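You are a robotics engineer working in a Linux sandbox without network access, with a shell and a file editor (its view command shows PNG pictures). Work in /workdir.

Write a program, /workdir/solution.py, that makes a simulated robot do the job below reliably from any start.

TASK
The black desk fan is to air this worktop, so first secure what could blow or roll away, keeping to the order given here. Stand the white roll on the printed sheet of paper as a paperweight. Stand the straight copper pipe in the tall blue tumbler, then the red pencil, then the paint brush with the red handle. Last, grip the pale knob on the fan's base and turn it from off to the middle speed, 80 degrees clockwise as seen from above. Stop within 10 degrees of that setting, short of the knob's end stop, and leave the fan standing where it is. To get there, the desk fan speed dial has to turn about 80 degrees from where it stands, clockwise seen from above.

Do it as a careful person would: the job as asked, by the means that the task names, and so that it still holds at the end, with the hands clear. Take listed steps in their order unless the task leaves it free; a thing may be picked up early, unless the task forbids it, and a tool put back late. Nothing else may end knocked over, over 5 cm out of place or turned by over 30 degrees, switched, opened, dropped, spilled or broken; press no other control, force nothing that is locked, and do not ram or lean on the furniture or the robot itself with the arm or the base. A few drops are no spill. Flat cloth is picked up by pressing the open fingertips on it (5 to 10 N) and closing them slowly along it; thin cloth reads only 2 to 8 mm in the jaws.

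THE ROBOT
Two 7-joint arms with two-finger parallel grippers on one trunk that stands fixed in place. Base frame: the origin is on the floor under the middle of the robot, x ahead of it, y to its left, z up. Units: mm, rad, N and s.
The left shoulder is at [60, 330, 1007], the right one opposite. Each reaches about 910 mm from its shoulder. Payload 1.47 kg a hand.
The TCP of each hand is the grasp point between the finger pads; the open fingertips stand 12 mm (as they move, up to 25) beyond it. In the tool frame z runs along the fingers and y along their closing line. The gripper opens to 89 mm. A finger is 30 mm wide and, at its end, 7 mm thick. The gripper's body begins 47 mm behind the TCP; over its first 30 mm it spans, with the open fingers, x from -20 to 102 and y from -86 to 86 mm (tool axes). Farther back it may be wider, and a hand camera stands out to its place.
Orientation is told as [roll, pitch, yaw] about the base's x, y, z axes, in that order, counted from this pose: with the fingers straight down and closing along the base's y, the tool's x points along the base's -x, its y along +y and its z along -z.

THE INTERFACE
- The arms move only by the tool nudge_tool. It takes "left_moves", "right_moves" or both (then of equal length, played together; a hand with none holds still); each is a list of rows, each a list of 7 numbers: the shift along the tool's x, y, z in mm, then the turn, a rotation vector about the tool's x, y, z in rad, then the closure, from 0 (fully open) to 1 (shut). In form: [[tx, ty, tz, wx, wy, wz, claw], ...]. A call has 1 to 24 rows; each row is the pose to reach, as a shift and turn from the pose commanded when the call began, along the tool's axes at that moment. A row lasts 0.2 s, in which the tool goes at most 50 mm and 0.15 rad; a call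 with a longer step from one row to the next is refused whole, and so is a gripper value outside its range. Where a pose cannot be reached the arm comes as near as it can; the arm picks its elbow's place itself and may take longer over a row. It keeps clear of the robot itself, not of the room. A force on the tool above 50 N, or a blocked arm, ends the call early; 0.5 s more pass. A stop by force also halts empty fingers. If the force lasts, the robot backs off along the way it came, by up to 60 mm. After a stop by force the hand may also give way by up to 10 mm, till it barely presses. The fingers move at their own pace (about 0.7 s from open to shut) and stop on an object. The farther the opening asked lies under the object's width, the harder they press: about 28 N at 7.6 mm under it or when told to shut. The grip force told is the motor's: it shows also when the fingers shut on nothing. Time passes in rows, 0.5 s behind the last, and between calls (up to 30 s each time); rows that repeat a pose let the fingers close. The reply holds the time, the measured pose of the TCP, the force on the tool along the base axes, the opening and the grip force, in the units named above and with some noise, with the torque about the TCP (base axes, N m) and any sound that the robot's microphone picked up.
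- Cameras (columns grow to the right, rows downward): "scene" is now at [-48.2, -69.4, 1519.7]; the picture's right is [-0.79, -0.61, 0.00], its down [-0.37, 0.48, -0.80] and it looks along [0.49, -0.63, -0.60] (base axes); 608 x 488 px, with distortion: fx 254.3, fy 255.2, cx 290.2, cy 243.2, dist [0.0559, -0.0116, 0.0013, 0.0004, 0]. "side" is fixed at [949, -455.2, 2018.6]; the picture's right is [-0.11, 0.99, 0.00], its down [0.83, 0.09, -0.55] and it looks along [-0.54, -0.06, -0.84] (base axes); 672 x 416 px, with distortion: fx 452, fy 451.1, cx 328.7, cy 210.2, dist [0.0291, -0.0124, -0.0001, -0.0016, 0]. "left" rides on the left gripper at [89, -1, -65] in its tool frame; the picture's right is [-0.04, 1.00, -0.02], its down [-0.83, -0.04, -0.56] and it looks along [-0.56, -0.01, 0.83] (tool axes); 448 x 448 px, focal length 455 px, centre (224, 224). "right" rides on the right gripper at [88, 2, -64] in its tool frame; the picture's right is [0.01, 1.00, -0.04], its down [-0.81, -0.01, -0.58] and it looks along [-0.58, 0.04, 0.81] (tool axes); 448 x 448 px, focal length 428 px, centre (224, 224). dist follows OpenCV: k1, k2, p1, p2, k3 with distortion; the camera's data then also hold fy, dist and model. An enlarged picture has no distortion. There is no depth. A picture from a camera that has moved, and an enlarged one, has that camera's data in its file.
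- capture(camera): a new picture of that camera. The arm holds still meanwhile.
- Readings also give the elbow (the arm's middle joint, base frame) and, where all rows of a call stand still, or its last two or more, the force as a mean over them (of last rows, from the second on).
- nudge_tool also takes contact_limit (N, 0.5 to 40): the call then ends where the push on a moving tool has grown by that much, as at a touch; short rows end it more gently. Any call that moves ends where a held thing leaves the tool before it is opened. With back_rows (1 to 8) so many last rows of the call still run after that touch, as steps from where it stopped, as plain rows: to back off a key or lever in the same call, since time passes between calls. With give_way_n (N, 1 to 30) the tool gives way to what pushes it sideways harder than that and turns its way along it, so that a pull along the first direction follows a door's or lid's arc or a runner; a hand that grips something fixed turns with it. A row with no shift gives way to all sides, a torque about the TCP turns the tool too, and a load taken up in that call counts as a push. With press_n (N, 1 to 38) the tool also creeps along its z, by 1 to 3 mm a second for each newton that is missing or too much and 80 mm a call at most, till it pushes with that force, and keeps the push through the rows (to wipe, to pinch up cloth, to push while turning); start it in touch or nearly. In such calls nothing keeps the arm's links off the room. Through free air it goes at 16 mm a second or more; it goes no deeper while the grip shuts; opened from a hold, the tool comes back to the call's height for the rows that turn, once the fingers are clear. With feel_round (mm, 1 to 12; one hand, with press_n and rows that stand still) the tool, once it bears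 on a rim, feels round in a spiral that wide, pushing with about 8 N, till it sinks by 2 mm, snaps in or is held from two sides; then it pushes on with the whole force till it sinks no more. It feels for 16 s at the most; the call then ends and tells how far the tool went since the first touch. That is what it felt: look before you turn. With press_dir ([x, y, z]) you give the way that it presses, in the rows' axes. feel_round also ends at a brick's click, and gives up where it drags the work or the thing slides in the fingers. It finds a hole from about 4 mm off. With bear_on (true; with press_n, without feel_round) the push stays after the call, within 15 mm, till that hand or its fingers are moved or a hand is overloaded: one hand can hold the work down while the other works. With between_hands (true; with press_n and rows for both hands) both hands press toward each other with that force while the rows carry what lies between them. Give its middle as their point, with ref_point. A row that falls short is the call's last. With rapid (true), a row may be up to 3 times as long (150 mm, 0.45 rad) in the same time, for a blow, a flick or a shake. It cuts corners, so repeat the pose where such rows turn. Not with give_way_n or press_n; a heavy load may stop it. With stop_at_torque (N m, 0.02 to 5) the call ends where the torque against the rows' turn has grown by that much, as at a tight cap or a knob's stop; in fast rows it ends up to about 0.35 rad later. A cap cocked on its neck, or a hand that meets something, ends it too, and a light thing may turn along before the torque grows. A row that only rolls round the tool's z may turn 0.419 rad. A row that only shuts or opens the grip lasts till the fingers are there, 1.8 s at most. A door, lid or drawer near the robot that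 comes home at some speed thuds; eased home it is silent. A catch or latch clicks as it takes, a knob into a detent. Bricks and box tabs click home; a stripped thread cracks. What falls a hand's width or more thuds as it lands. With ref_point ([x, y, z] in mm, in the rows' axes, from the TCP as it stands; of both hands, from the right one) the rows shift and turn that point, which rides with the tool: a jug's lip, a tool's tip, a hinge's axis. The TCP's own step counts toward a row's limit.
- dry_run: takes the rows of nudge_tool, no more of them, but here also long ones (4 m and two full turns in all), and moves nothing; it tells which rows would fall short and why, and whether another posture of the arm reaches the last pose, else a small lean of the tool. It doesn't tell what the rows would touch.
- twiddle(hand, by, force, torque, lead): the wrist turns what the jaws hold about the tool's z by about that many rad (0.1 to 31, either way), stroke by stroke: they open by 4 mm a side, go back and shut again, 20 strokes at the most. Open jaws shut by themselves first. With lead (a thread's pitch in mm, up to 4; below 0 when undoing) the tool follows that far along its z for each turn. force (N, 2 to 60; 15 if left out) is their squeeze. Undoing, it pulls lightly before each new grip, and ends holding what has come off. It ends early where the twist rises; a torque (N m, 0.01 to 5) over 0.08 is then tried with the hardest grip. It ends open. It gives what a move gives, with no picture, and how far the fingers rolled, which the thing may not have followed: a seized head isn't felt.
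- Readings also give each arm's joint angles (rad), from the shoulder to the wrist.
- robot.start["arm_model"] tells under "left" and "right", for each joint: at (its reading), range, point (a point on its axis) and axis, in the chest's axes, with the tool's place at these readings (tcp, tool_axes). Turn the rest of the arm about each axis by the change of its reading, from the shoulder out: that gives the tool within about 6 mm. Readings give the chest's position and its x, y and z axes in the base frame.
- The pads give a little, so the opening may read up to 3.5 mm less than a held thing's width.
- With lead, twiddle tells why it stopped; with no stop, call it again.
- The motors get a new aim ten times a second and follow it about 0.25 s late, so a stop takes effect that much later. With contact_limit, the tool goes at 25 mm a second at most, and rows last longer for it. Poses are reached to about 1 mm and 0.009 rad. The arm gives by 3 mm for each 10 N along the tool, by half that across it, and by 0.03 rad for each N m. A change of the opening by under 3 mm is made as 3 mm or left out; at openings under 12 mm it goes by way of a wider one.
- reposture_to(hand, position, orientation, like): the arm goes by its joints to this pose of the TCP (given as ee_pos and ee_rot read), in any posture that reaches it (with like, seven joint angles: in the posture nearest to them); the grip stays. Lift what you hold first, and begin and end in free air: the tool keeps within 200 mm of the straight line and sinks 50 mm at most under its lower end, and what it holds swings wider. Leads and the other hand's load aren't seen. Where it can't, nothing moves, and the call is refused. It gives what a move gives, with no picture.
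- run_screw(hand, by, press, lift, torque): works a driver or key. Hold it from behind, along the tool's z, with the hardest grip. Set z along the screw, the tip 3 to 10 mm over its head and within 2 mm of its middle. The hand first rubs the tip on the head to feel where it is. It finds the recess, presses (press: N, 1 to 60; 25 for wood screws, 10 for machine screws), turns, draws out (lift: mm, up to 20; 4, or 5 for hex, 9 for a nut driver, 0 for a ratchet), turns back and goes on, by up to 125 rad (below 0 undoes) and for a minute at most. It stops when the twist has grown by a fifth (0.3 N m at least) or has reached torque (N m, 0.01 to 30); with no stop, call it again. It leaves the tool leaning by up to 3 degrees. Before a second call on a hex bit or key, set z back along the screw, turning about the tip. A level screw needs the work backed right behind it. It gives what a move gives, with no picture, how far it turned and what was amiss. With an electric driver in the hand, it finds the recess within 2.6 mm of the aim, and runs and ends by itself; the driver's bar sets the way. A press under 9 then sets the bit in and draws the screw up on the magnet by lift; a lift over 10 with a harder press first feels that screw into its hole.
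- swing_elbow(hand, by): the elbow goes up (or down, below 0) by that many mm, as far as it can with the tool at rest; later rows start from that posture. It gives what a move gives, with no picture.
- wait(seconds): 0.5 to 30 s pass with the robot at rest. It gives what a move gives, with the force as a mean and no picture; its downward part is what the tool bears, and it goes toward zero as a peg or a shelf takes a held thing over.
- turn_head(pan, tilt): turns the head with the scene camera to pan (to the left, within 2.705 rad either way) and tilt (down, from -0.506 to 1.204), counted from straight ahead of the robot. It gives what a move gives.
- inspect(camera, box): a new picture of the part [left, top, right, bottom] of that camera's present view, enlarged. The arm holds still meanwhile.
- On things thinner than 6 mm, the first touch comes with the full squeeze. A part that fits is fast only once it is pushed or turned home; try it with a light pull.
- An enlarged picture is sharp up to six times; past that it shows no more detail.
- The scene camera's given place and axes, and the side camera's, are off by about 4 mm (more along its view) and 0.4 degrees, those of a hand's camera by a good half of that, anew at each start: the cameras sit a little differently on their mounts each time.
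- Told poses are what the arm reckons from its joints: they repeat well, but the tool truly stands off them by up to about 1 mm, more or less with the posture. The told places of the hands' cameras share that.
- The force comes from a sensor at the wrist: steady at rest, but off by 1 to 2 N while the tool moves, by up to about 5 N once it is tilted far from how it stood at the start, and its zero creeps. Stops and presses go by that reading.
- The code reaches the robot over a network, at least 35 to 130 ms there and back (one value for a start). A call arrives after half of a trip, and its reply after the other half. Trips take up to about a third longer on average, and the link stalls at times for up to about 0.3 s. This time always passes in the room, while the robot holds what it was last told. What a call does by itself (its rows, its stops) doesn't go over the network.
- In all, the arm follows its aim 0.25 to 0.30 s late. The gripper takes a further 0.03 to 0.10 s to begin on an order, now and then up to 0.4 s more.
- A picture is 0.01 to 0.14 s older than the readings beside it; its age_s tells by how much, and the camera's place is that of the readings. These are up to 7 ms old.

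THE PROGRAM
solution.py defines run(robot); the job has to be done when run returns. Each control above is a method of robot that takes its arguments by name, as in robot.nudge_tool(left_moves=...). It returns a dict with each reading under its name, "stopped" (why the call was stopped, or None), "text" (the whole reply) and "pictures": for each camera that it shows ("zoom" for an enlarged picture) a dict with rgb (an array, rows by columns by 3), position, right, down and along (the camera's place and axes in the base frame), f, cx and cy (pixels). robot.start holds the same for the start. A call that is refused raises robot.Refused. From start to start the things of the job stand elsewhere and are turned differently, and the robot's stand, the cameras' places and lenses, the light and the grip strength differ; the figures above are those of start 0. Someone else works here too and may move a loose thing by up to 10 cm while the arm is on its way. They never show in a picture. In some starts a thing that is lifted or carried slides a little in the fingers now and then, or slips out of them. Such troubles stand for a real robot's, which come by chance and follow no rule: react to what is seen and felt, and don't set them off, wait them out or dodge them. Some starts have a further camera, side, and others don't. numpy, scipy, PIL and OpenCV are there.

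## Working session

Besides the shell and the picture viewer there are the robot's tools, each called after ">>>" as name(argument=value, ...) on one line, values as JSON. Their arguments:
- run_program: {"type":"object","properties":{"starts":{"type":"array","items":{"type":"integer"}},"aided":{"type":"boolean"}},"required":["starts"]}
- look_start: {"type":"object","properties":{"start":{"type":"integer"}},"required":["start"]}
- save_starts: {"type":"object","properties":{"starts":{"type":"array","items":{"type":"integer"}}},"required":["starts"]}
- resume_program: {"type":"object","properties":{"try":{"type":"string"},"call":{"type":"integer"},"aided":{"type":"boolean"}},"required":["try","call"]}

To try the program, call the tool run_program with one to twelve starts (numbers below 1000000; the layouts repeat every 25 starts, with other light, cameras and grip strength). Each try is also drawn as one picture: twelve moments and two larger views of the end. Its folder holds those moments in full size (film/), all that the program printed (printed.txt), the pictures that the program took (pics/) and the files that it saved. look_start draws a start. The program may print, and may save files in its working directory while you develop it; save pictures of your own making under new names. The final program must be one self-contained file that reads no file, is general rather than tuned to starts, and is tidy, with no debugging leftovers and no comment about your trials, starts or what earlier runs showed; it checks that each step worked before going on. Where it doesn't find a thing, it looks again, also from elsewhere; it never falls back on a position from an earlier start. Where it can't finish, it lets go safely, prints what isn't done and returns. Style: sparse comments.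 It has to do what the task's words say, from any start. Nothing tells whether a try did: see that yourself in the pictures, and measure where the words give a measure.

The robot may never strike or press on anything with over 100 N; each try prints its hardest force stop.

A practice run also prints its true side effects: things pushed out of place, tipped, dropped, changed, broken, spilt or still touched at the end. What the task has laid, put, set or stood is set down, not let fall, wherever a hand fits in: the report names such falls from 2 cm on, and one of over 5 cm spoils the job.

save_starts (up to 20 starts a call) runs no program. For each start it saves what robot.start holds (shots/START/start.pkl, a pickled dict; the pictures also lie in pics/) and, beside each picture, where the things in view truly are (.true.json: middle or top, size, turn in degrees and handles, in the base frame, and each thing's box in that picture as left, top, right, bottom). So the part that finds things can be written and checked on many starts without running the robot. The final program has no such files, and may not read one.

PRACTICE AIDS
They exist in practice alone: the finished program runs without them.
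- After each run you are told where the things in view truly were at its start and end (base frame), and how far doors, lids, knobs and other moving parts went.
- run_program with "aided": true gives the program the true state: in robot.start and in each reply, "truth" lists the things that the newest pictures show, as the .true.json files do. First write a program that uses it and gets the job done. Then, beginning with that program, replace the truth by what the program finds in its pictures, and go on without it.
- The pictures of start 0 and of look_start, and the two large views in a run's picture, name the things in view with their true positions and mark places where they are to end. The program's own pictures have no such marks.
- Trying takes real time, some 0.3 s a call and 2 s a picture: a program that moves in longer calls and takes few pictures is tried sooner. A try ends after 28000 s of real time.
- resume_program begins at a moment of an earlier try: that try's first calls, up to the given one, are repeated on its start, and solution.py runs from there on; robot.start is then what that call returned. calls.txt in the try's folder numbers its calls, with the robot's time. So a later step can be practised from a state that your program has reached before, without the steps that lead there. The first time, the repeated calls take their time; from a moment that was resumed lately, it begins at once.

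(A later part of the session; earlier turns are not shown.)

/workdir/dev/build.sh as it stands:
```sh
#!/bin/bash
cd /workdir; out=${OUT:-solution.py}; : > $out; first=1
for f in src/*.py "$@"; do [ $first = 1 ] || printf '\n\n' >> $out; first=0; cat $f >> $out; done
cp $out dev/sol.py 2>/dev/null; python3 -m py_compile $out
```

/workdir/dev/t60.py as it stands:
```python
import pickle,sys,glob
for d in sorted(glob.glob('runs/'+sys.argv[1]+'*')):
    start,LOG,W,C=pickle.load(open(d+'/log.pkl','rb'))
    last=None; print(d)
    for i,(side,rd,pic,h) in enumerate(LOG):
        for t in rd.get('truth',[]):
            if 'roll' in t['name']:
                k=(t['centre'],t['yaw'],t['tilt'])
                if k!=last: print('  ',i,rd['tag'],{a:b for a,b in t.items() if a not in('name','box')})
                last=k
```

>>> run_program(starts=[501,502,505,507,509,511], aided=true)

```text
start 501: the program ran to its end; ended at 332 s after 244 calls; force stops 0; side effects: none; picture: runs/046_start501/film.png
truly, at the start (base frame, mm): masking film roll middle [593.0, 777.0, 983.0], turned 106.0 degrees; delivery note middle [783.0, 496.0, 934.0], its own corners [[652.0, 522.0, 933.0], [715.0, 382.0, 933.0], [914.0, 471.0, 934.0], [851.0, 611.0, 933.0]], 100% lying open; copper pipe offcut middle [311.0, 577.0, 941.0], turned -156.0 degrees; tall tumbler middle [563.0, 253.0, 1027.0], turned -137.0 degrees; carpenters pencil middle [450.0, 435.0, 937.0], turned 83.0 degrees; paint brush middle [609.0, 646.0, 942.0], turned -136.0 degrees; desk fan speed dial middle [811.0, 71.0, 982.0], turned to 0.0 degrees (shut 0.0, open 120.0); drink shaker lid middle [291.0, 736.0, 1142.0], turned -138.0 degrees
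truly, at the end (base frame, mm): masking film roll middle [781.0, 495.0, 983.0], turned -22.0 degrees; delivery note middle [783.0, 496.0, 934.0], its own corners [[652.0, 522.0, 933.0], [715.0, 382.0, 933.0], [914.0, 471.0, 934.0], [851.0, 611.0, 933.0]], 100% lying open; copper pipe offcut middle [311.0, 577.0, 941.0], turned -156.0 degrees; tall tumbler middle [563.0, 253.0, 1027.0], turned -137.0 degrees; carpenters pencil middle [450.0, 435.0, 937.0], turned 83.0 degrees; paint brush middle [609.0, 646.0, 942.0], turned -136.0 degrees; desk fan speed dial middle [811.0, 71.0, 982.0], turned to 0.0 degrees (shut 0.0, open 120.0)
truly, parts that move: desk fan speed dial turns from 0 (shut) to 120 (open) degrees: 0 at the start, 0 to 0 on the way, 0 at the end; shallow glass cupboard door turns from 0 (shut) to 100 (open) degrees: 0 at the start, 0 to 0 on the way, 0 at the end; desk fan vanes turns from 0 (shut) to 180 (open) degrees: 0 at the start, 0 to 0 on the way, 0 at the end

start 502: the program ran to its end; ended at 313 s after 232 calls; force stops 0; side effects: none; picture: runs/046_start502/film.png
truly, at the start (base frame, mm): masking film roll middle [423.0, 774.0, 1000.0], turned -128.0 degrees; delivery note middle [734.0, 540.0, 950.0], its own corners [[600.0, 560.0, 950.0], [670.0, 420.0, 950.0], [869.0, 520.0, 950.0], [798.0, 660.0, 950.0]], 100% lying open; copper pipe offcut middle [477.0, 468.0, 957.0], turned -21.0 degrees; tall tumbler middle [300.0, 536.0, 1045.0], turned -173.0 degrees; carpenters pencil middle [573.0, 563.0, 953.0], turned 38.0 degrees; paint brush middle [534.0, 752.0, 958.0], turned 36.0 degrees; desk fan speed dial middle [769.0, 140.0, 1000.0], turned to 0.0 degrees (shut 0.0, open 120.0)
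truly, at the end (base frame, mm): masking film roll middle [733.0, 538.0, 1001.0], turned 143.0 degrees; delivery note middle [735.0, 540.0, 950.0], its own corners [[601.0, 559.0, 950.0], [672.0, 420.0, 950.0], [869.0, 521.0, 950.0], [798.0, 660.0, 950.0]], 100% lying open; copper pipe offcut middle [477.0, 468.0, 957.0], turned -21.0 degrees; tall tumbler middle [300.0, 536.0, 1045.0], turned -173.0 degrees; carpenters pencil middle [573.0, 563.0, 953.0], turned 38.0 degrees; paint brush middle [534.0, 752.0, 958.0], turned 36.0 degrees; desk fan speed dial middle [769.0, 140.0, 1000.0], turned to 0.0 degrees (shut 0.0, open 120.0)
truly, parts that move: desk fan speed dial turns from 0 (shut) to 120 (open) degrees: 0 at the start, 0 to 0 on the way, 0 at the end; desk fan vanes turns from 0 (shut) to 180 (open) degrees: 0 at the start, 0 to 0 on the way, 0 at the end; shallow glass cupboard door turns from 0 (shut) to 100 (open) degrees: 0 at the start, 0 to 0 on the way, 0 at the end

start 505: the program ran to its end; ended at 339 s after 237 calls; force stops 0; side effects: tape roll tipped; picture: runs/046_start505/film.png
truly, at the start (base frame, mm): masking film roll middle [710.0, 886.0, 922.0], turned 78.0 degrees; delivery note middle [766.0, 554.0, 875.0], its own corners [[687.0, 649.0, 875.0], [650.0, 511.0, 875.0], [845.0, 459.0, 875.0], [882.0, 597.0, 875.0]], 100% lying open; copper pipe offcut middle [535.0, 650.0, 882.0], turned -68.0 degrees; tall tumbler middle [543.0, 512.0, 962.0], turned -176.0 degrees; carpenters pencil middle [442.0, 690.0, 878.0], turned 129.0 degrees; paint brush middle [728.0, 763.0, 883.0], turned -175.0 degrees; desk fan speed dial middle [563.0, 217.0, 921.0], turned to 0.0 degrees (shut 0.0, open 120.0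); desk fan vanes middle [585.0, 234.0, 1130.0], turned to 0.0 degrees (shut 0.0, open 180.0)
truly, at the end (base frame, mm): masking film roll middle [758.0, 558.0, 922.0], turned -25.0 degrees; delivery note middle [771.0, 549.0, 875.0], its own corners [[685.0, 638.0, 875.0], [658.0, 498.0, 875.0], [857.0, 460.0, 875.0], [883.0, 600.0, 875.0]], 100% lying open; copper pipe offcut middle [535.0, 650.0, 882.0], turned -68.0 degrees; tall tumbler middle [543.0, 512.0, 962.0], turned -176.0 degrees; carpenters pencil middle [442.0, 690.0, 878.0], turned 129.0 degrees; paint brush middle [728.0, 763.0, 883.0], turned -175.0 degrees; desk fan speed dial middle [563.0, 217.0, 921.0], turned to 0.0 degrees (shut 0.0, open 120.0)
truly, parts that move: desk fan speed dial turns from 0 (shut) to 120 (open) degrees: 0 at the start, 0 to 0 on the way, 0 at the end; desk fan vanes turns from 0 (shut) to 180 (open) degrees: 0 at the start, 0 to 0 on the way, 0 at the end; outer curved door turns from 0 (shut) to 80 (open) degrees: 0 at the start, 0 to 0 on the way, 0 at the end; shallow china cupboard door turns from 0 (shut) to 100 (open) degrees: 0 at the start, 0 to 0 on the way, 0 at the end

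start 507: the program ran to its end; ended at 276 s after 196 calls; force stops 0; side effects: none; picture: runs/046_start507/film.png
truly, at the start (base frame, mm): masking film roll middle [338.0, 817.0, 1025.0], turned -165.0 degrees; delivery note middle [594.0, 597.0, 976.0], its own corners [[456.0, 610.0, 975.0], [535.0, 471.0, 975.0], [732.0, 583.0, 976.0], [653.0, 722.0, 975.0]], 100% lying open; copper pipe offcut middle [103.0, 581.0, 983.0], turned 145.0 degrees; tall tumbler middle [230.0, 441.0, 1072.0], turned -116.0 degrees; carpenters pencil middle [401.0, 395.0, 979.0], turned 46.0 degrees; paint brush middle [402.0, 741.0, 984.0], turned -135.0 degrees; desk fan speed dial middle [668.0, 153.0, 1026.0], turned to 0.0 degrees (shut 0.0, open 120.0)
truly, at the end (base frame, mm): masking film roll middle [595.0, 598.0, 1025.0], turned 85.0 degrees; delivery note middle [594.0, 596.0, 976.0], its own corners [[456.0, 610.0, 975.0], [535.0, 471.0, 975.0], [732.0, 583.0, 976.0], [653.0, 721.0, 975.0]], 100% lying open; copper pipe offcut middle [103.0, 581.0, 983.0], turned 145.0 degrees; tall tumbler middle [230.0, 442.0, 1072.0], turned -119.0 degrees; carpenters pencil middle [401.0, 395.0, 979.0], turned 46.0 degrees; paint brush middle [402.0, 741.0, 984.0], turned -135.0 degrees; desk fan speed dial middle [668.0, 153.0, 1026.0], turned to 0.0 degrees (shut 0.0, open 120.0)
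truly, parts that move: desk fan speed dial turns from 0 (shut) to 120 (open) degrees: 0 at the start, 0 to 0 on the way, 0 at the end; desk fan vanes turns from 0 (shut) to 180 (open) degrees: 0 at the start, 0 to 0 on the way, 0 at the end

start 509: the program ran to its end; ended at 295 s after 221 calls; force stops 0; side effects: none; picture: runs/046_start509/film.png
truly, at the start (base frame, mm): masking film roll middle [677.0, 875.0, 889.0], turned -172.0 degrees; delivery note middle [743.0, 532.0, 845.0], its own corners [[667.0, 624.0, 845.0], [631.0, 492.0, 845.0], [819.0, 440.0, 845.0], [855.0, 573.0, 845.0]], 100% lying open; copper pipe offcut middle [531.0, 691.0, 851.0], turned -166.0 degrees; tall tumbler middle [432.0, 645.0, 928.0], turned -8.0 degrees; carpenters pencil middle [490.0, 776.0, 848.0], turned 166.0 degrees; paint brush middle [698.0, 751.0, 852.0], turned 149.0 degrees; desk fan speed dial middle [527.0, 199.0, 889.0], turned to 0.0 degrees (shut 0.0, open 120.0); desk fan vanes middle [548.0, 215.0, 1091.0], turned to 0.0 degrees (shut 0.0, open 180.0); desk fan middle [579.0, 238.0, 1030.0], turned -52.0 degrees
truly, at the end (base frame, mm): masking film roll middle [743.0, 533.0, 889.0], turned 137.0 degrees; delivery note middle [743.0, 532.0, 845.0], its own corners [[668.0, 625.0, 845.0], [631.0, 493.0, 845.0], [819.0, 440.0, 845.0], [856.0, 572.0, 845.0]], 100% lying open; copper pipe offcut middle [531.0, 691.0, 851.0], turned -166.0 degrees; tall tumbler middle [432.0, 645.0, 928.0], turned -8.0 degrees; carpenters pencil middle [490.0, 776.0, 848.0], turned 166.0 degrees; paint brush middle [698.0, 751.0, 852.0], turned 149.0 degrees; desk fan speed dial middle [527.0, 199.0, 889.0], turned to 0.0 degrees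 (shut 0.0, open 120.0)
truly, parts that move: desk fan speed dial turns from 0 (shut) to 120 (open) degrees: 0 at the start, 0 to 0 on the way, 0 at the end; desk fan vanes turns from 0 (shut) to 180 (open) degrees: 0 at the start, 0 to 0 on the way, 0 at the end; shallow glass cupboard door turns from 0 (shut) to 100 (open) degrees: 0 at the start, 0 to 0 on the way, 0 at the end

start 511: the program ran to its end; ended at 251 s after 184 calls; force stops 0; side effects: none; picture: runs/046_start511/film.png
truly, at the start (base frame, mm): masking film roll middle [814.0, 394.0, 969.0], turned 17.0 degrees; delivery note middle [807.0, 39.0, 922.0], its own corners [[725.0, 141.0, 921.0], [683.0, -5.0, 921.0], [890.0, -64.0, 922.0], [932.0, 82.0, 921.0]], 100% lying open; copper pipe offcut middle [512.0, 296.0, 929.0], turned 49.0 degrees; tall tumbler middle [489.0, 6.0, 1014.0], turned 34.0 degrees; carpenters pencil middle [484.0, 100.0, 925.0], turned 4.0 degrees; paint brush middle [813.0, 278.0, 930.0], turned -168.0 degrees; desk fan speed dial middle [574.0, -238.0, 970.0], turned to 0.0 degrees (shut 0.0, open 120.0); desk fan vanes middle [600.0, -253.0, 1193.0], turned to 0.0 degrees (shut 0.0, open 180.0)
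truly, at the end (base frame, mm): masking film roll middle [806.0, 39.0, 970.0], turned -83.0 degrees; delivery note middle [807.0, 39.0, 922.0], its own corners [[725.0, 141.0, 921.0], [683.0, -4.0, 921.0], [890.0, -64.0, 922.0], [932.0, 82.0, 921.0]], 100% lying open; copper pipe offcut middle [512.0, 296.0, 929.0], turned 49.0 degrees; tall tumbler middle [489.0, 6.0, 1014.0], turned 34.0 degrees; carpenters pencil middle [484.0, 100.0, 925.0], turned 4.0 degrees; paint brush middle [813.0, 278.0, 930.0], turned -168.0 degrees; desk fan speed dial middle [574.0, -238.0, 970.0], turned to 0.0 degrees (shut 0.0, open 120.0)
truly, parts that move: desk fan speed dial turns from 0 (shut) to 120 (open) degrees: 0 at the start, 0 to 0 on the way, 0 at the end; desk fan vanes turns from 0 (shut) to 180 (open) degrees: 0 at the start, 0 to 0 on the way, 0 at the end; shallow glass cupboard door turns from 0 (shut) to 100 (open) degrees: 0 at the start, 0 to 0 on the way, 0 at the end
```

```bash
cd /workdir && dev/build.sh; for d in runs/046*; do echo "## $d"; grep "LYING\|TROUBLE\|plan_pick" $d/log.txt | sed 1d | sed 's/== //; s/\[.roll.\] //; s/yaw -\?[0-9]* \[[^]]*\]//; s/skew 0.0 open 89//; s/cpu.*//; s/TROUBLE Trouble//' | cut -c1-80 | awk '!(/^find/ && p){print} {p=/^find/}' | head -9; done; python3 dev/t60.py 046_start505 | sed "s/'size[^]]*\], //; s/, 'foot_top.*//" | head -8; awk '/grasp>jaws/{p=1} p{print} /TROUBLE|== set_down/{p=0}' runs/046_start505/log.txt | grep "^  [0-9]" | sed 's/swing>reposture//; s/set_down>set_down/sd/; s/take>//; s/F \[[^]]*\]//; s/M \[[^]]*\]//' | cut -c1-90 | head -50
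```

```text
## runs/046_start501
 the roll is no longer where it was seen 
plan_pick [] left tilt 40 u along 0 74  cost 0.6  
 dropped on purpose at [674.2 602.4 933.6] top -83 
find [674.2 577.1 970.3]  LYING top -87 
plan_pick [] left tilt 60 u along 0 75  cost 0.9  
## runs/046_start502
 dropped on purpose at [648.9 604.7 949.8] top -81 
find [651.7 598.5 986.9]  LYING top -80 
plan_pick [] left tilt 75 u along 0 76  cost 0.8  
## runs/046_start505
 dropped on purpose at [753.8 624.8 875.3] top 126 
find [823.2 867.6 910.2]  LYING top 163 
plan_pick [] left tilt 30 d along 0 69 skew 0.6 open 89 cost 14.7  
## runs/046_start507
 dropped on purpose at [449.8 721.9 975.2] top -36 
find [ 476.2  696.2 1012.3]  LYING top -35 
plan_pick [] left tilt 75 u along 0 77  cost 0.7  
## runs/046_start509
 dropped on purpose at [698.4 763.7 845.5] top -15 
plan_pick [] left tilt 50 u along 0 64  cost 1.6  
 the roll slipped out of the fingers 
plan_pick [] left tilt 40 u along 0 64  cost 1.5  
## runs/046_start511
 dropped on purpose at [811.6 236.5 921.7] top -32 
plan_pick [] left tilt 40 u along 0 73  cost 0.7  
runs/046_start505
   0  survey_triple {'centre': [710.0, 886.0, 922.0], 'yaw': 78.0, 'tilt': 0
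   23 roll find {'centre': [778.0, 882.0, 910.0], 'yaw': 73.0, 'tilt': 90
   31 roll find {'centre': [758.0, 558.0, 922.0], 'yaw': -25.0, 'tilt': 180
  138 t193.9 nudge l grasp>jaws [708.7 882.  946.9]   g 68.7  
  139 t195.3 nudge l grasp>leaving_by [ 708.1  883.1 1002.7]   g 68.7  
  140 t196.9 nudge l set_down>jaws [ 708.1  882.9 1001.9]   g 88.7  
  141 t198.1 nudge l set_down [ 708.3  882.4 1060.3]   g 88.7  
  190 t278.2 nudge l grasp>jaws [752.2 886.3 911.7]   g 73.4  
  191 t280.5 nudge l grasp>leaving_by [754.7 877.9 967.7]   g 73.4  
  192 t282.8 repos l sd> [799.5 768.4 985.7]   g 73.4  
  193 t284.1 repos l sd> [ 814.2  649.6 1004.3]   g 73.4  
  194 t285.7 repos l sd> [ 790.2  526.9 1030. ]   g 73.4  
  195 t286.9 repos l sd> [ 764.1  551.8 1003.5]   g 73.4  
  196 t289.2 nudge l sd>lower>feel [764.2 552.  973.1]   g 73.4 STOP stopped in row 8 (lef
  197 t291.4 nudge l sd>jaws [764.3 551.7 973. ]   g 88.4  
  198 t293.8 nudge l sd>leaving_by [ 740.4  522.9 1068.7]   g 88.4  
```

```bash
cd /workdir && dev/build.sh && awk 'length>120' solution.py | wc -l; diff /tmp/solution_plain_039.py solution.py | grep '^>' ; cp solution.py /tmp/solution_plain_047.py; md5sum solution.py
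```

```text
0
>     def fallen(self):
>         return self.name == "roll" and bool(self.pose[2, 2] < 0.85)
>     def on_side(self):
>         """The standing roll as it would lie in the same place, x pointing down."""
>         return replace(self, pose=self.pose @ pose_of(self.size[::-1] * [-0.5, 0, 0.5], turn([0, np.pi / 2, 0])))
> 
>         return apply(self.pose, list(product(np.linspace(-0.5, 0.5, 7), (-0.4, 0.4), (0, 1))) * self.size)
>     def carried(self):
>         """The load in the base frame."""
>         return replace(self.load, pose=self.pose @ self.load.pose)
> 
>     @property
>         thing, self.load = self.carried, None
>         below = [*thing.middle[:2], self.world.level]
>         if thing.fallen:
>             self.world.things[thing.name] = thing.at(below, bearing(thing.pose[:3, 2])).on_side()
>         else:
>             self.world.things[thing.name] = thing.at(below, thing.yaw)
>     last = world.things.get("roll", Thing("roll", np.eye(4), np.array(USUAL_SIZE["roll"])))
>         middles = np.c_[x, y, world.level + scale * np.where(lying, last.size[0], last.size[2]) / 2]
>         return middles, np.where(lying[:, None], heading(yaw), UP), scale[:, None] * last.size
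>     # The top of a fallen roll points away from where it stood, or else much as it did before.
>     if axis[:2] @ (middle - last.middle + 200 * last.pose[:3, 2])[:2] < 0:
>         axis = -axis
> ON_SIDE_COST = 2.0
> def end_for_end(roll):
>     return pose_of(roll.size * UP, turn([np.pi, 0, 0]))
> 
> 
>     """Grips near its top. A fallen roll may also be taken by its foot, to be laid the other way round."""
>     point, ends = (height - 24) * UP, [np.eye(4)] + [end_for_end(roll)] * roll.fallen
>     azimuths = range(-30, 31, 10) if roll.fallen else range(0, 360, 15)
>     tilts = range(30, 91, 15) if roll.fallen else (0, 20, 40, 50, 60, 70, 80)
>     for end, azimuth, tilt, camera_up in product(ends, azimuths, tilts, (False, True)):
>         cost = (azimuth / 25 if roll.fallen else tilt / 80) ** 2
>         yield Grip(end @ pose_of(point - 5 * axes[:, 2], axes), apply(end, point), width, cost)
>     """From the grip up along the pads, then back to where the hand's camera sees the place."""
>     up = unit(UP - goal[2, 1] * goal[:3, 1])
>     return [goal] + [shifted(goal, HOVER * up - back * goal[:3, 2]) for back in (0, 25, 50, 75)]
>     """Poses in which the thing can be put down; in some of them a fallen roll stays on its side."""
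>             laid = [other.on_side() if thing.fallen and k % 3 else other for k, other in enumerate(laid)]
>     onward += [ON_SIDE_COST * (1 - place[2, 2]) for place in places]
>     """In a tight spot, the jaws open less or are set on with a skew. At worst, a fallen roll is stood on its top."""
>     either_way = [thing] + [replace(thing, pose=thing.pose @ end_for_end(thing))] * thing.fallen
>     for same, (skew, play) in product(either_way, ((0, 26), (0, 13), (18, 14), (35, 16), (50, 18))):
>         grips = list(grips_for(body.world, same, rad(skew), play))
>         if grips and np.isfinite((pick := best_pick(body, same, grips)).cost):
>             return pick
>         if arm.lower(goal, 7) < -6 and arm.load.name == "roll":
>             # It has not touched down, so its foot has swung into line with the fingers.
>             arm.load = replace(arm.load, pose=end_for_end(arm.load))
>                 set_down(arm, spare_places(body, arm.carried))
>         if roll.fallen or (off_middle > (sheet.size - roll.size) / 2)[:2].any():
7477be9fdacf1a68656af6c89774e4f9  solution.py
```

>>> run_program(starts=[512,513,514,515,516,517,518,519,520,521,522,523])

```text
start 512: the program ran to its end; ended at 606 s after 395 calls; force stops 0; side effects: none; picture: runs/047_start512/film.png
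truly, at the start (base frame, mm): masking film roll middle [673.0, 822.0, 900.0], turned -172.0 degrees; delivery note middle [742.0, 478.0, 855.0], its own corners [[665.0, 571.0, 855.0], [628.0, 436.0, 855.0], [819.0, 384.0, 855.0], [855.0, 519.0, 855.0]], 100% lying open; copper pipe offcut middle [522.0, 657.0, 861.0], turned 44.0 degrees; tall tumbler middle [536.0, 536.0, 939.0], turned -132.0 degrees; carpenters pencil middle [445.0, 558.0, 858.0], turned -84.0 degrees; paint brush middle [772.0, 711.0, 862.0], turned -6.0 degrees; desk fan speed dial middle [552.0, 138.0, 899.0], turned to 0.0 degrees (shut 0.0, open 120.0); desk fan vanes middle [569.0, 159.0, 1104.0], turned to 0.0 degrees (shut 0.0, open 180.0); desk fan middle [593.0, 190.0, 1042.0], turned -39.0 degrees
truly, at the end (base frame, mm): masking film roll middle [743.0, 477.0, 900.0], turned -172.0 degrees; delivery note middle [742.0, 478.0, 855.0], its own corners [[665.0, 571.0, 855.0], [628.0, 437.0, 855.0], [819.0, 385.0, 855.0], [855.0, 519.0, 855.0]], 100% lying open; copper pipe offcut middle [545.0, 521.0, 915.0], turned -60.0 degrees; tall tumbler middle [536.0, 536.0, 939.0], turned -132.0 degrees; carpenters pencil middle [542.0, 534.0, 912.0], turned 54.0 degrees; paint brush middle [536.0, 533.0, 961.0], turned -57.0 degrees; desk fan speed dial middle [552.0, 138.0, 899.0], turned to 80.3 degrees (shut 0.0, open 120.0)
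truly, parts that move: desk fan speed dial turns from 0 (shut) to 120 (open) degrees: 0 at the start, 0 to 80.3 on the way, 80.3 at the end; desk fan vanes turns from 0 (shut) to 180 (open) degrees: 0 at the start, 0 to 68840.9 on the way, 68840.9 at the end; outer curved door turns from 0 (shut) to 80 (open) degrees: 0 at the start, 0 to 0 on the way, 0 at the end; shallow glass cupboard door turns from 0 (shut) to 100 (open) degrees: 19 at the start, 19 to 19 on the way, 19 at the end; shallow china cupboard door turns from 0 (shut) to 100 (open) degrees: 0 at the start, 0 to 0 on the way, 0 at the end

start 513: the program ran to its end; ended at 502 s after 262 calls; force stops 0; side effects: tape roll lies mostly off the cloth; picture: runs/047_start513/film.png
truly, at the start (base frame, mm): masking film roll middle [753.0, -810.0, 906.0], turned 93.0 degrees; delivery note middle [387.0, -833.0, 858.0], its own corners [[491.0, -769.0, 858.0], [362.0, -714.0, 858.0], [284.0, -897.0, 858.0], [413.0, -951.0, 858.0]], 100% lying open; copper pipe offcut middle [703.0, -666.0, 865.0], turned 88.0 degrees; tall tumbler middle [427.0, -666.0, 943.0], turned 36.0 degrees; carpenters pencil middle [616.0, -629.0, 861.0], turned -55.0 degrees; paint brush middle [638.0, -901.0, 866.0], turned -99.0 degrees; desk fan speed dial middle [76.0, -578.0, 903.0], turned to 0.0 degrees (shut 0.0, open 120.0); desk fan vanes middle [86.0, -603.0, 1108.0], turned to 0.0 degrees (shut 0.0, open 180.0); desk fan middle [101.0, -640.0, 1046.0], turned -159.0 degrees
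truly, at the end (base frame, mm): masking film roll middle [849.0, -810.0, 906.0], turned 90.0 degrees; delivery note middle [387.0, -833.0, 858.0], its own corners [[491.0, -769.0, 858.0], [362.0, -714.0, 858.0], [284.0, -897.0, 858.0], [413.0, -951.0, 858.0]], 100% lying open; copper pipe offcut middle [703.0, -666.0, 865.0], turned 88.0 degrees; tall tumbler middle [427.0, -666.0, 943.0], turned 36.0 degrees; carpenters pencil middle [616.0, -629.0, 861.0], turned -55.0 degrees; paint brush middle [638.0, -901.0, 866.0], turned -99.0 degrees; desk fan speed dial middle [76.0, -578.0, 903.0], turned to 0.0 degrees (shut 0.0, open 120.0)
truly, parts that move: desk fan speed dial turns from 0 (shut) to 120 (open) degrees: 0 at the start, 0 to 0 on the way, 0 at the end; desk fan vanes turns from 0 (shut) to 180 (open) degrees: 0 at the start, 0 to 0 on the way, 0 at the end; shallow glass cupboard door turns from 0 (shut) to 100 (open) degrees: 18.1 at the start, 18.1 to 18.1 on the way, 18.1 at the end
Stopped because no arm can take the roll to its place. Not done: stand the roll on the sheet, stand the pipe in the tumbler, stand the pencil in the tumbler, stand the brush in the tumbler, turn the knob to the middle speed.

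start 514: the program ran to its end; ended at 525 s after 362 calls; force stops 0; side effects: none; picture: runs/047_start514/film.png
truly, at the start (base frame, mm): masking film roll middle [810.0, 182.0, 977.0], turned 90.0 degrees; delivery note middle [827.0, -141.0, 927.0], its own corners [[757.0, -27.0, 927.0], [697.0, -168.0, 927.0], [896.0, -254.0, 928.0], [957.0, -114.0, 927.0]], 100% lying open; copper pipe offcut middle [644.0, 107.0, 935.0], turned 66.0 degrees; tall tumbler middle [615.0, -250.0, 1020.0], turned -158.0 degrees; carpenters pencil middle [490.0, 124.0, 931.0], turned -66.0 degrees; paint brush middle [820.0, 87.0, 936.0], turned 177.0 degrees; desk fan speed dial middle [545.0, -444.0, 976.0], turned to 0.0 degrees (shut 0.0, open 120.0); desk fan vanes middle [575.0, -443.0, 1201.0], turned to 0.0 degrees (shut 0.0, open 180.0)
truly, at the end (base frame, mm): masking film roll middle [828.0, -141.0, 977.0], turned 29.0 degrees; delivery note middle [827.0, -141.0, 927.0], its own corners [[758.0, -27.0, 927.0], [697.0, -167.0, 927.0], [896.0, -254.0, 928.0], [957.0, -114.0, 927.0]], 100% lying open; copper pipe offcut middle [615.0, -240.0, 993.0], turned -85.0 degrees; tall tumbler middle [615.0, -250.0, 1020.0], turned -159.0 degrees; carpenters pencil middle [602.0, -262.0, 996.0], turned -89.0 degrees; paint brush middle [614.0, -251.0, 1043.0], turned 137.0 degrees; desk fan speed dial middle [545.0, -444.0, 976.0], turned to 78.8 degrees (shut 0.0, open 120.0)
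truly, parts that move: desk fan speed dial turns from 0 (shut) to 120 (open) degrees: 0 at the start, 0 to 78.8 on the way, 78.8 at the end; desk fan vanes turns from 0 (shut) to 180 (open) degrees: 0 at the start, 0 to 93545.9 on the way, 93545.9 at the end; shallow glass cupboard door turns from 0 (shut) to 100 (open) degrees: 0 at the start, 0 to 0 on the way, 0 at the end; outer curved door turns from 0 (shut) to 80 (open) degrees: 0 at the start, 0 to 0 on the way, 0 at the end

start 515: the program ran to its end; ended at 486 s after 329 calls; force stops 0; side effects: none; picture: runs/047_start515/film.png
truly, at the start (base frame, mm): masking film roll middle [775.0, -594.0, 958.0], turned 151.0 degrees; delivery note middle [510.0, -827.0, 910.0], its own corners [[537.0, -701.0, 910.0], [401.0, -759.0, 910.0], [483.0, -952.0, 910.0], [619.0, -894.0, 910.0]], 100% lying open; copper pipe offcut middle [581.0, -333.0, 917.0], turned 11.0 degrees; tall tumbler middle [458.0, -541.0, 1000.0], turned -65.0 degrees; carpenters pencil middle [374.0, -595.0, 913.0], turned -54.0 degrees; paint brush middle [607.0, -645.0, 918.0], turned -29.0 degrees; desk fan speed dial middle [155.0, -823.0, 957.0], turned to 0.0 degrees (shut 0.0, open 120.0)
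truly, at the end (base frame, mm): masking film roll middle [510.0, -827.0, 958.0], turned 1.0 degrees; delivery note middle [510.0, -826.0, 910.0], its own corners [[537.0, -701.0, 910.0], [401.0, -759.0, 910.0], [483.0, -952.0, 910.0], [619.0, -894.0, 910.0]], 100% lying open; copper pipe offcut middle [475.0, -537.0, 974.0], turned -162.0 degrees; tall tumbler middle [458.0, -541.0, 1000.0], turned -65.0 degrees; carpenters pencil middle [464.0, -544.0, 971.0], turned -94.0 degrees; paint brush middle [461.0, -539.0, 1023.0], turned 15.0 degrees; desk fan speed dial middle [155.0, -823.0, 957.0], turned to 79.9 degrees (shut 0.0, open 120.0)
truly, parts that move: desk fan speed dial turns from 0 (shut) to 120 (open) degrees: 0 at the start, 0 to 79.9 on the way, 79.9 at the end; desk fan vanes turns from 0 (shut) to 180 (open) degrees: 0 at the start, 0 to 43378.5 on the way, 43378.5 at the end; shallow glass cupboard door turns from 0 (shut) to 100 (open) degrees: 18.1 at the start, 18.1 to 18.1 on the way, 18.1 at the end; outer curved door turns from 0 (shut) to 80 (open) degrees: 0 at the start, 0 to 0 on the way, 0 at the end

start 516: the program ran to its end; ended at 586 s after 394 calls; force stops 0; side effects: none; picture: runs/047_start516/film.png
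truly, at the start (base frame, mm): masking film roll middle [401.0, 848.0, 1003.0], turned -130.0 degrees; delivery note middle [631.0, 554.0, 954.0], its own corners [[498.0, 573.0, 954.0], [568.0, 434.0, 954.0], [765.0, 534.0, 955.0], [695.0, 673.0, 954.0]], 100% lying open; copper pipe offcut middle [364.0, 461.0, 962.0], turned -5.0 degrees; tall tumbler middle [528.0, 309.0, 1049.0], turned -66.0 degrees; carpenters pencil middle [285.0, 379.0, 958.0], turned 165.0 degrees; paint brush middle [463.0, 766.0, 963.0], turned 56.0 degrees; desk fan speed dial middle [642.0, 178.0, 1004.0], turned to 0.0 degrees (shut 0.0, open 120.0)
truly, at the end (base frame, mm): masking film roll middle [631.0, 553.0, 1004.0], turned 170.0 degrees; delivery note middle [631.0, 554.0, 954.0], its own corners [[498.0, 573.0, 954.0], [568.0, 435.0, 954.0], [765.0, 534.0, 955.0], [695.0, 673.0, 954.0]], 100% lying open; copper pipe offcut middle [538.0, 320.0, 1022.0], turned -116.0 degrees; tall tumbler middle [528.0, 309.0, 1049.0], turned -66.0 degrees; carpenters pencil middle [525.0, 281.0, 1024.0], turned 83.0 degrees; paint brush middle [531.0, 314.0, 1073.0], turned 60.0 degrees; desk fan speed dial middle [642.0, 179.0, 1004.0], turned to 80.1 degrees (shut 0.0, open 120.0)
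truly, parts that move: desk fan speed dial turns from 0 (shut) to 120 (open) degrees: 0 at the start, 0 to 80.1 on the way, 80.1 at the end; desk fan vanes turns from 0 (shut) to 180 (open) degrees: 0 at the start, 0 to 98739.1 on the way, 98739.1 at the end; shallow glass cupboard door turns from 0 (shut) to 100 (open) degrees: 0 at the start, 0 to 0 on the way, 0 at the end

start 517: the program ran to its end; ended at 876 s after 607 calls; force stops 0; side effects: none; picture: runs/047_start517/film.png
truly, at the start (base frame, mm): masking film roll middle [546.0, 822.0, 1010.0], turned -51.0 degrees; delivery note middle [739.0, 513.0, 958.0], its own corners [[608.0, 545.0, 958.0], [666.0, 400.0, 958.0], [871.0, 482.0, 959.0], [813.0, 627.0, 958.0]], 100% lying open; copper pipe offcut middle [402.0, 548.0, 966.0], turned 9.0 degrees; tall tumbler middle [444.0, 445.0, 1053.0], turned 126.0 degrees; carpenters pencil middle [561.0, 374.0, 962.0], turned -127.0 degrees; paint brush middle [569.0, 672.0, 967.0], turned -138.0 degrees; desk fan speed dial middle [740.0, 98.0, 1008.0], turned to 0.0 degrees (shut 0.0, open 120.0)
truly, at the end (base frame, mm): masking film roll middle [742.0, 515.0, 1010.0], turned -134.0 degrees; delivery note middle [739.0, 513.0, 958.0], its own corners [[607.0, 544.0, 958.0], [666.0, 399.0, 958.0], [871.0, 482.0, 959.0], [812.0, 627.0, 958.0]], 100% lying open; copper pipe offcut middle [441.0, 431.0, 1025.0], turned 33.0 degrees; tall tumbler middle [445.0, 441.0, 1053.0], turned 115.0 degrees; carpenters pencil middle [456.0, 440.0, 1024.0], turned -84.0 degrees; paint brush middle [445.0, 448.0, 1077.0], turned -39.0 degrees; desk fan speed dial middle [740.0, 98.0, 1008.0], turned to 80.8 degrees (shut 0.0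, open 120.0)
truly, parts that move: desk fan speed dial turns from 0 (shut) to 120 (open) degrees: 0 at the start, 0 to 80.9 on the way, 80.8 at the end; desk fan vanes turns from 0 (shut) to 180 (open) degrees: 0 at the start, 0 to 200544 on the way, 200544 at the end; shallow glass cupboard door turns from 0 (shut) to 100 (open) degrees: 0 at the start, 0 to 0 on the way, 0 at the end

start 518: the program ran to its end; ended at 569 s after 357 calls; force stops 0; side effects: none; picture: runs/047_start518/film.png
truly, at the start (base frame, mm): masking film roll middle [155.0, 915.0, 876.0], turned -159.0 degrees; delivery note middle [460.0, 955.0, 829.0], its own corners [[361.0, 889.0, 829.0], [489.0, 840.0, 829.0], [558.0, 1022.0, 829.0], [430.0, 1070.0, 829.0]], 100% lying open; copper pipe offcut middle [362.0, 666.0, 836.0], turned 167.0 degrees; tall tumbler middle [534.0, 656.0, 912.0], turned 73.0 degrees; carpenters pencil middle [262.0, 784.0, 832.0], turned -8.0 degrees; paint brush middle [256.0, 940.0, 837.0], turned -91.0 degrees; desk fan speed dial middle [736.0, 702.0, 873.0], turned to 0.0 degrees (shut 0.0, open 120.0); drink shaker lid middle [-8.0, 808.0, 1006.0], turned -109.0 degrees
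truly, at the end (base frame, mm): masking film roll middle [459.0, 954.0, 876.0], turned 105.0 degrees; delivery note middle [460.0, 955.0, 829.0], its own corners [[361.0, 888.0, 829.0], [489.0, 839.0, 829.0], [558.0, 1021.0, 829.0], [431.0, 1070.0, 829.0]], 100% lying open; copper pipe offcut middle [539.0, 649.0, 888.0], turned -76.0 degrees; tall tumbler middle [534.0, 656.0, 912.0], turned 73.0 degrees; carpenters pencil middle [525.0, 640.0, 891.0], turned -51.0 degrees; paint brush middle [535.0, 656.0, 933.0], turned -120.0 degrees; desk fan speed dial middle [737.0, 702.0, 873.0], turned to 80.1 degrees (shut 0.0, open 120.0)
truly, parts that move: desk fan speed dial turns from 0 (shut) to 120 (open) degrees: 0 at the start, 0 to 80.1 on the way, 80.1 at the end; desk fan vanes turns from 0 (shut) to 180 (open) degrees: 0 at the start, 0 to 92749.4 on the way, 92749.4 at the end; shallow glass cupboard door turns from 0 (shut) to 100 (open) degrees: 0 at the start, 0 to 0 on the way, 0 at the end; shallow china cupboard door turns from 0 (shut) to 100 (open) degrees: 0 at the start, 0 to 0 on the way, 0 at the end

start 519: the program ran to its end; ended at 907 s after 527 calls; force stops 0; side effects: none; picture: runs/047_start519/film.png
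truly, at the start (base frame, mm): masking film roll middle [819.0, 206.0, 900.0], turned 80.0 degrees; delivery note middle [789.0, -135.0, 854.0], its own corners [[718.0, -36.0, 854.0], [672.0, -169.0, 854.0], [860.0, -235.0, 854.0], [907.0, -102.0, 854.0]], 100% lying open; copper pipe offcut middle [578.0, 63.0, 860.0], turned 153.0 degrees; tall tumbler middle [621.0, -22.0, 939.0], turned -86.0 degrees; carpenters pencil middle [459.0, -76.0, 857.0], turned -95.0 degrees; paint brush middle [779.0, 105.0, 861.0], turned -12.0 degrees; desk fan speed dial middle [548.0, -467.0, 898.0], turned to 0.0 degrees (shut 0.0, open 120.0); desk fan vanes middle [571.0, -452.0, 1105.0], turned to 0.0 degrees (shut 0.0, open 180.0); drink shaker lid middle [636.0, 250.0, 1037.0], turned 153.0 degrees
truly, at the end (base frame, mm): masking film roll middle [786.0, -134.0, 901.0], turned 21.0 degrees; delivery note middle [789.0, -135.0, 854.0], its own corners [[719.0, -36.0, 854.0], [672.0, -168.0, 854.0], [860.0, -235.0, 854.0], [907.0, -102.0, 854.0]], 100% lying open; copper pipe offcut middle [626.0, -30.0, 914.0], turned -88.0 degrees; tall tumbler middle [621.0, -22.0, 939.0], turned -86.0 degrees; carpenters pencil middle [600.0, -13.0, 917.0], turned -23.0 degrees; paint brush middle [722.0, 163.0, 861.0], turned -15.0 degrees; desk fan speed dial middle [548.0, -467.0, 898.0], turned to 0.0 degrees (shut 0.0, open 120.0)
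truly, parts that move: desk fan speed dial turns from 0 (shut) to 120 (open) degrees: 0 at the start, 0 to 0 on the way, 0 at the end; desk fan vanes turns from 0 (shut) to 180 (open) degrees: 0 at the start, 0 to 0 on the way, 0 at the end; shallow glass cupboard door turns from 0 (shut) to 100 (open) degrees: 0 at the start, 0 to 0 on the way, 0 at the end
Stopped because a finger met something at the brush. Not done: stand the brush in the tumbler, turn the knob to the middle speed.

start 520: the program ran to its end; ended at 608 s after 404 calls; force stops 0; side effects: none; picture: runs/047_start520/film.png
truly, at the start (base frame, mm): masking film roll middle [548.0, 810.0, 1015.0], turned -127.0 degrees; delivery note middle [756.0, 493.0, 962.0], its own corners [[622.0, 523.0, 962.0], [683.0, 377.0, 962.0], [889.0, 463.0, 962.0], [829.0, 609.0, 962.0]], 100% lying open; copper pipe offcut middle [243.0, 563.0, 970.0], turned 111.0 degrees; tall tumbler middle [578.0, 237.0, 1058.0], turned -103.0 degrees; carpenters pencil middle [401.0, 364.0, 966.0], turned -173.0 degrees; paint brush middle [505.0, 666.0, 971.0], turned 130.0 degrees; desk fan speed dial middle [757.0, 64.0, 1012.0], turned to 0.0 degrees (shut 0.0, open 120.0)
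truly, at the end (base frame, mm): masking film roll middle [754.0, 492.0, 1015.0], turned 172.0 degrees; delivery note middle [756.0, 494.0, 962.0], its own corners [[622.0, 524.0, 962.0], [682.0, 378.0, 962.0], [889.0, 463.0, 962.0], [830.0, 609.0, 962.0]], 100% lying open; copper pipe offcut middle [583.0, 222.0, 1030.0], turned 97.0 degrees; tall tumbler middle [578.0, 237.0, 1058.0], turned -103.0 degrees; carpenters pencil middle [594.0, 260.0, 1033.0], turned -170.0 degrees; paint brush middle [576.0, 236.0, 1082.0], turned -62.0 degrees; desk fan speed dial middle [756.0, 64.0, 1012.0], turned to 78.6 degrees (shut 0.0, open 120.0)
truly, parts that move: desk fan speed dial turns from 0 (shut) to 120 (open) degrees: 0 at the start, 0 to 78.6 on the way, 78.6 at the end; desk fan vanes turns from 0 (shut) to 180 (open) degrees: 0 at the start, 0 to 145263 on the way, 145263 at the end; shallow glass cupboard door turns from 0 (shut) to 100 (open) degrees: 0 at the start, 0 to 0 on the way, 0 at the end

start 521: the program ran to its end; ended at 538 s after 343 calls; force stops 0; side effects: none; picture: runs/047_start521/film.png
truly, at the start (base frame, mm): masking film roll middle [560.0, 845.0, 1021.0], turned 54.0 degrees; delivery note middle [727.0, 516.0, 969.0], its own corners [[591.0, 541.0, 969.0], [657.0, 396.0, 969.0], [862.0, 490.0, 969.0], [796.0, 635.0, 969.0]], 100% lying open; copper pipe offcut middle [237.0, 602.0, 977.0], turned 153.0 degrees; tall tumbler middle [512.0, 240.0, 1066.0], turned 144.0 degrees; carpenters pencil middle [367.0, 448.0, 973.0], turned 153.0 degrees; paint brush middle [492.0, 625.0, 978.0], turned -127.0 degrees; desk fan speed dial middle [793.0, 72.0, 1020.0], turned to 0.0 degrees (shut 0.0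, open 120.0)
truly, at the end (base frame, mm): masking film roll middle [727.0, 515.0, 1021.0], turned -7.0 degrees; delivery note middle [727.0, 515.0, 969.0], its own corners [[591.0, 540.0, 969.0], [658.0, 396.0, 969.0], [863.0, 491.0, 969.0], [796.0, 635.0, 969.0]], 100% lying open; copper pipe offcut middle [525.0, 248.0, 1038.0], turned -105.0 degrees; tall tumbler middle [512.0, 240.0, 1066.0], turned 144.0 degrees; carpenters pencil middle [516.0, 225.0, 1039.0], turned -40.0 degrees; paint brush middle [511.0, 235.0, 1091.0], turned -29.0 degrees; desk fan speed dial middle [796.0, 71.0, 1020.0], turned to 82.7 degrees (shut 0.0, open 120.0)
truly, parts that move: desk fan speed dial turns from 0 (shut) to 120 (open) degrees: 0 at the start, 0 to 82.7 on the way, 82.7 at the end; shallow glass cupboard door turns from 0 (shut) to 100 (open) degrees: 0 at the start, 0 to 0 on the way, 0 at the end; desk fan vanes turns from 0 (shut) to 180 (open) degrees: 0 at the start, 0 to 167507 on the way, 167507 at the end

start 522: the program ran to its end; ended at 539 s after 364 calls; force stops 0; side effects: none; picture: runs/047_start522/film.png
truly, at the start (base frame, mm): masking film roll middle [700.0, -878.0, 952.0], turned -11.0 degrees; delivery note middle [421.0, -1048.0, 905.0], its own corners [[436.0, -920.0, 905.0], [306.0, -992.0, 905.0], [407.0, -1176.0, 905.0], [537.0, -1104.0, 905.0]], 100% lying open; copper pipe offcut middle [303.0, -845.0, 912.0], turned 38.0 degrees; tall tumbler middle [161.0, -881.0, 995.0], turned 134.0 degrees; carpenters pencil middle [420.0, -577.0, 908.0], turned 106.0 degrees; paint brush middle [545.0, -861.0, 913.0], turned 135.0 degrees; desk fan speed dial middle [10.0, -1135.0, 952.0], turned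 to 0.0 degrees (shut 0.0, open 120.0)
truly, at the end (base frame, mm): masking film roll middle [422.0, -1049.0, 953.0], turned -100.0 degrees; delivery note middle [422.0, -1049.0, 905.0], its own corners [[437.0, -921.0, 905.0], [307.0, -992.0, 905.0], [406.0, -1177.0, 905.0], [537.0, -1106.0, 905.0]], 100% lying open; copper pipe offcut middle [169.0, -889.0, 969.0], turned 31.0 degrees; tall tumbler middle [161.0, -881.0, 995.0], turned 134.0 degrees; carpenters pencil middle [162.0, -903.0, 971.0], turned -9.0 degrees; paint brush middle [157.0, -879.0, 1019.0], turned -41.0 degrees; desk fan speed dial middle [10.0, -1135.0, 952.0], turned to 78.7 degrees (shut 0.0, open 120.0)
truly, parts that move: desk fan speed dial turns from 0 (shut) to 120 (open) degrees: 0 at the start, 0 to 78.7 on the way, 78.7 at the end; shallow glass cupboard door turns from 0 (shut) to 100 (open) degrees: 18.2 at the start, 18.2 to 18.2 on the way, 18.2 at the end; desk fan vanes turns from 0 (shut) to 180 (open) degrees: 0 at the start, 0 to 256212 on the way, 256212 at the end

start 523: the program ran to its end; ended at 679 s after 471 calls; force stops 0; side effects: none; picture: runs/047_start523/film.png
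truly, at the start (base frame, mm): masking film roll middle [844.0, 366.0, 1004.0], turned -64.0 degrees; delivery note middle [810.0, 21.0, 954.0], its own corners [[724.0, 127.0, 953.0], [682.0, -24.0, 953.0], [896.0, -84.0, 954.0], [939.0, 67.0, 953.0]], 100% lying open; copper pipe offcut middle [685.0, 171.0, 961.0], turned 28.0 degrees; tall tumbler middle [529.0, 50.0, 1049.0], turned -46.0 degrees; carpenters pencil middle [544.0, 254.0, 957.0], turned -134.0 degrees; paint brush middle [777.0, 252.0, 962.0], turned -178.0 degrees; desk fan speed dial middle [586.0, -259.0, 1003.0], turned to 0.0 degrees (shut 0.0, open 120.0); drink shaker lid middle [552.0, 508.0, 1162.0], turned -174.0 degrees; desk fan vanes middle [604.0, -283.0, 1234.0], turned to 0.0 degrees (shut 0.0, open 180.0); drink shaker middle [552.0, 508.0, 1041.0], turned -174.0 degrees
truly, at the end (base frame, mm): masking film roll middle [813.0, 20.0, 1005.0], turned -157.0 degrees; delivery note middle [811.0, 21.0, 953.0], its own corners [[726.0, 127.0, 953.0], [682.0, -24.0, 953.0], [897.0, -85.0, 954.0], [940.0, 66.0, 953.0]], 100% lying open; copper pipe offcut middle [544.0, 30.0, 1021.0], turned 57.0 degrees; tall tumbler middle [529.0, 41.0, 1049.0], turned -41.0 degrees; carpenters pencil middle [540.0, 51.0, 1020.0], turned -37.0 degrees; paint brush middle [531.0, 49.0, 1074.0], turned 4.0 degrees; desk fan speed dial middle [586.0, -258.0, 1003.0], turned to 76.1 degrees (shut 0.0, open 120.0)
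truly, parts that move: desk fan speed dial turns from 0 (shut) to 120 (open) degrees: 0 at the start, 0 to 76.1 on the way, 76.1 at the end; desk fan vanes turns from 0 (shut) to 180 (open) degrees: 0 at the start, 0 to 346122 on the way, 346122 at the end
```

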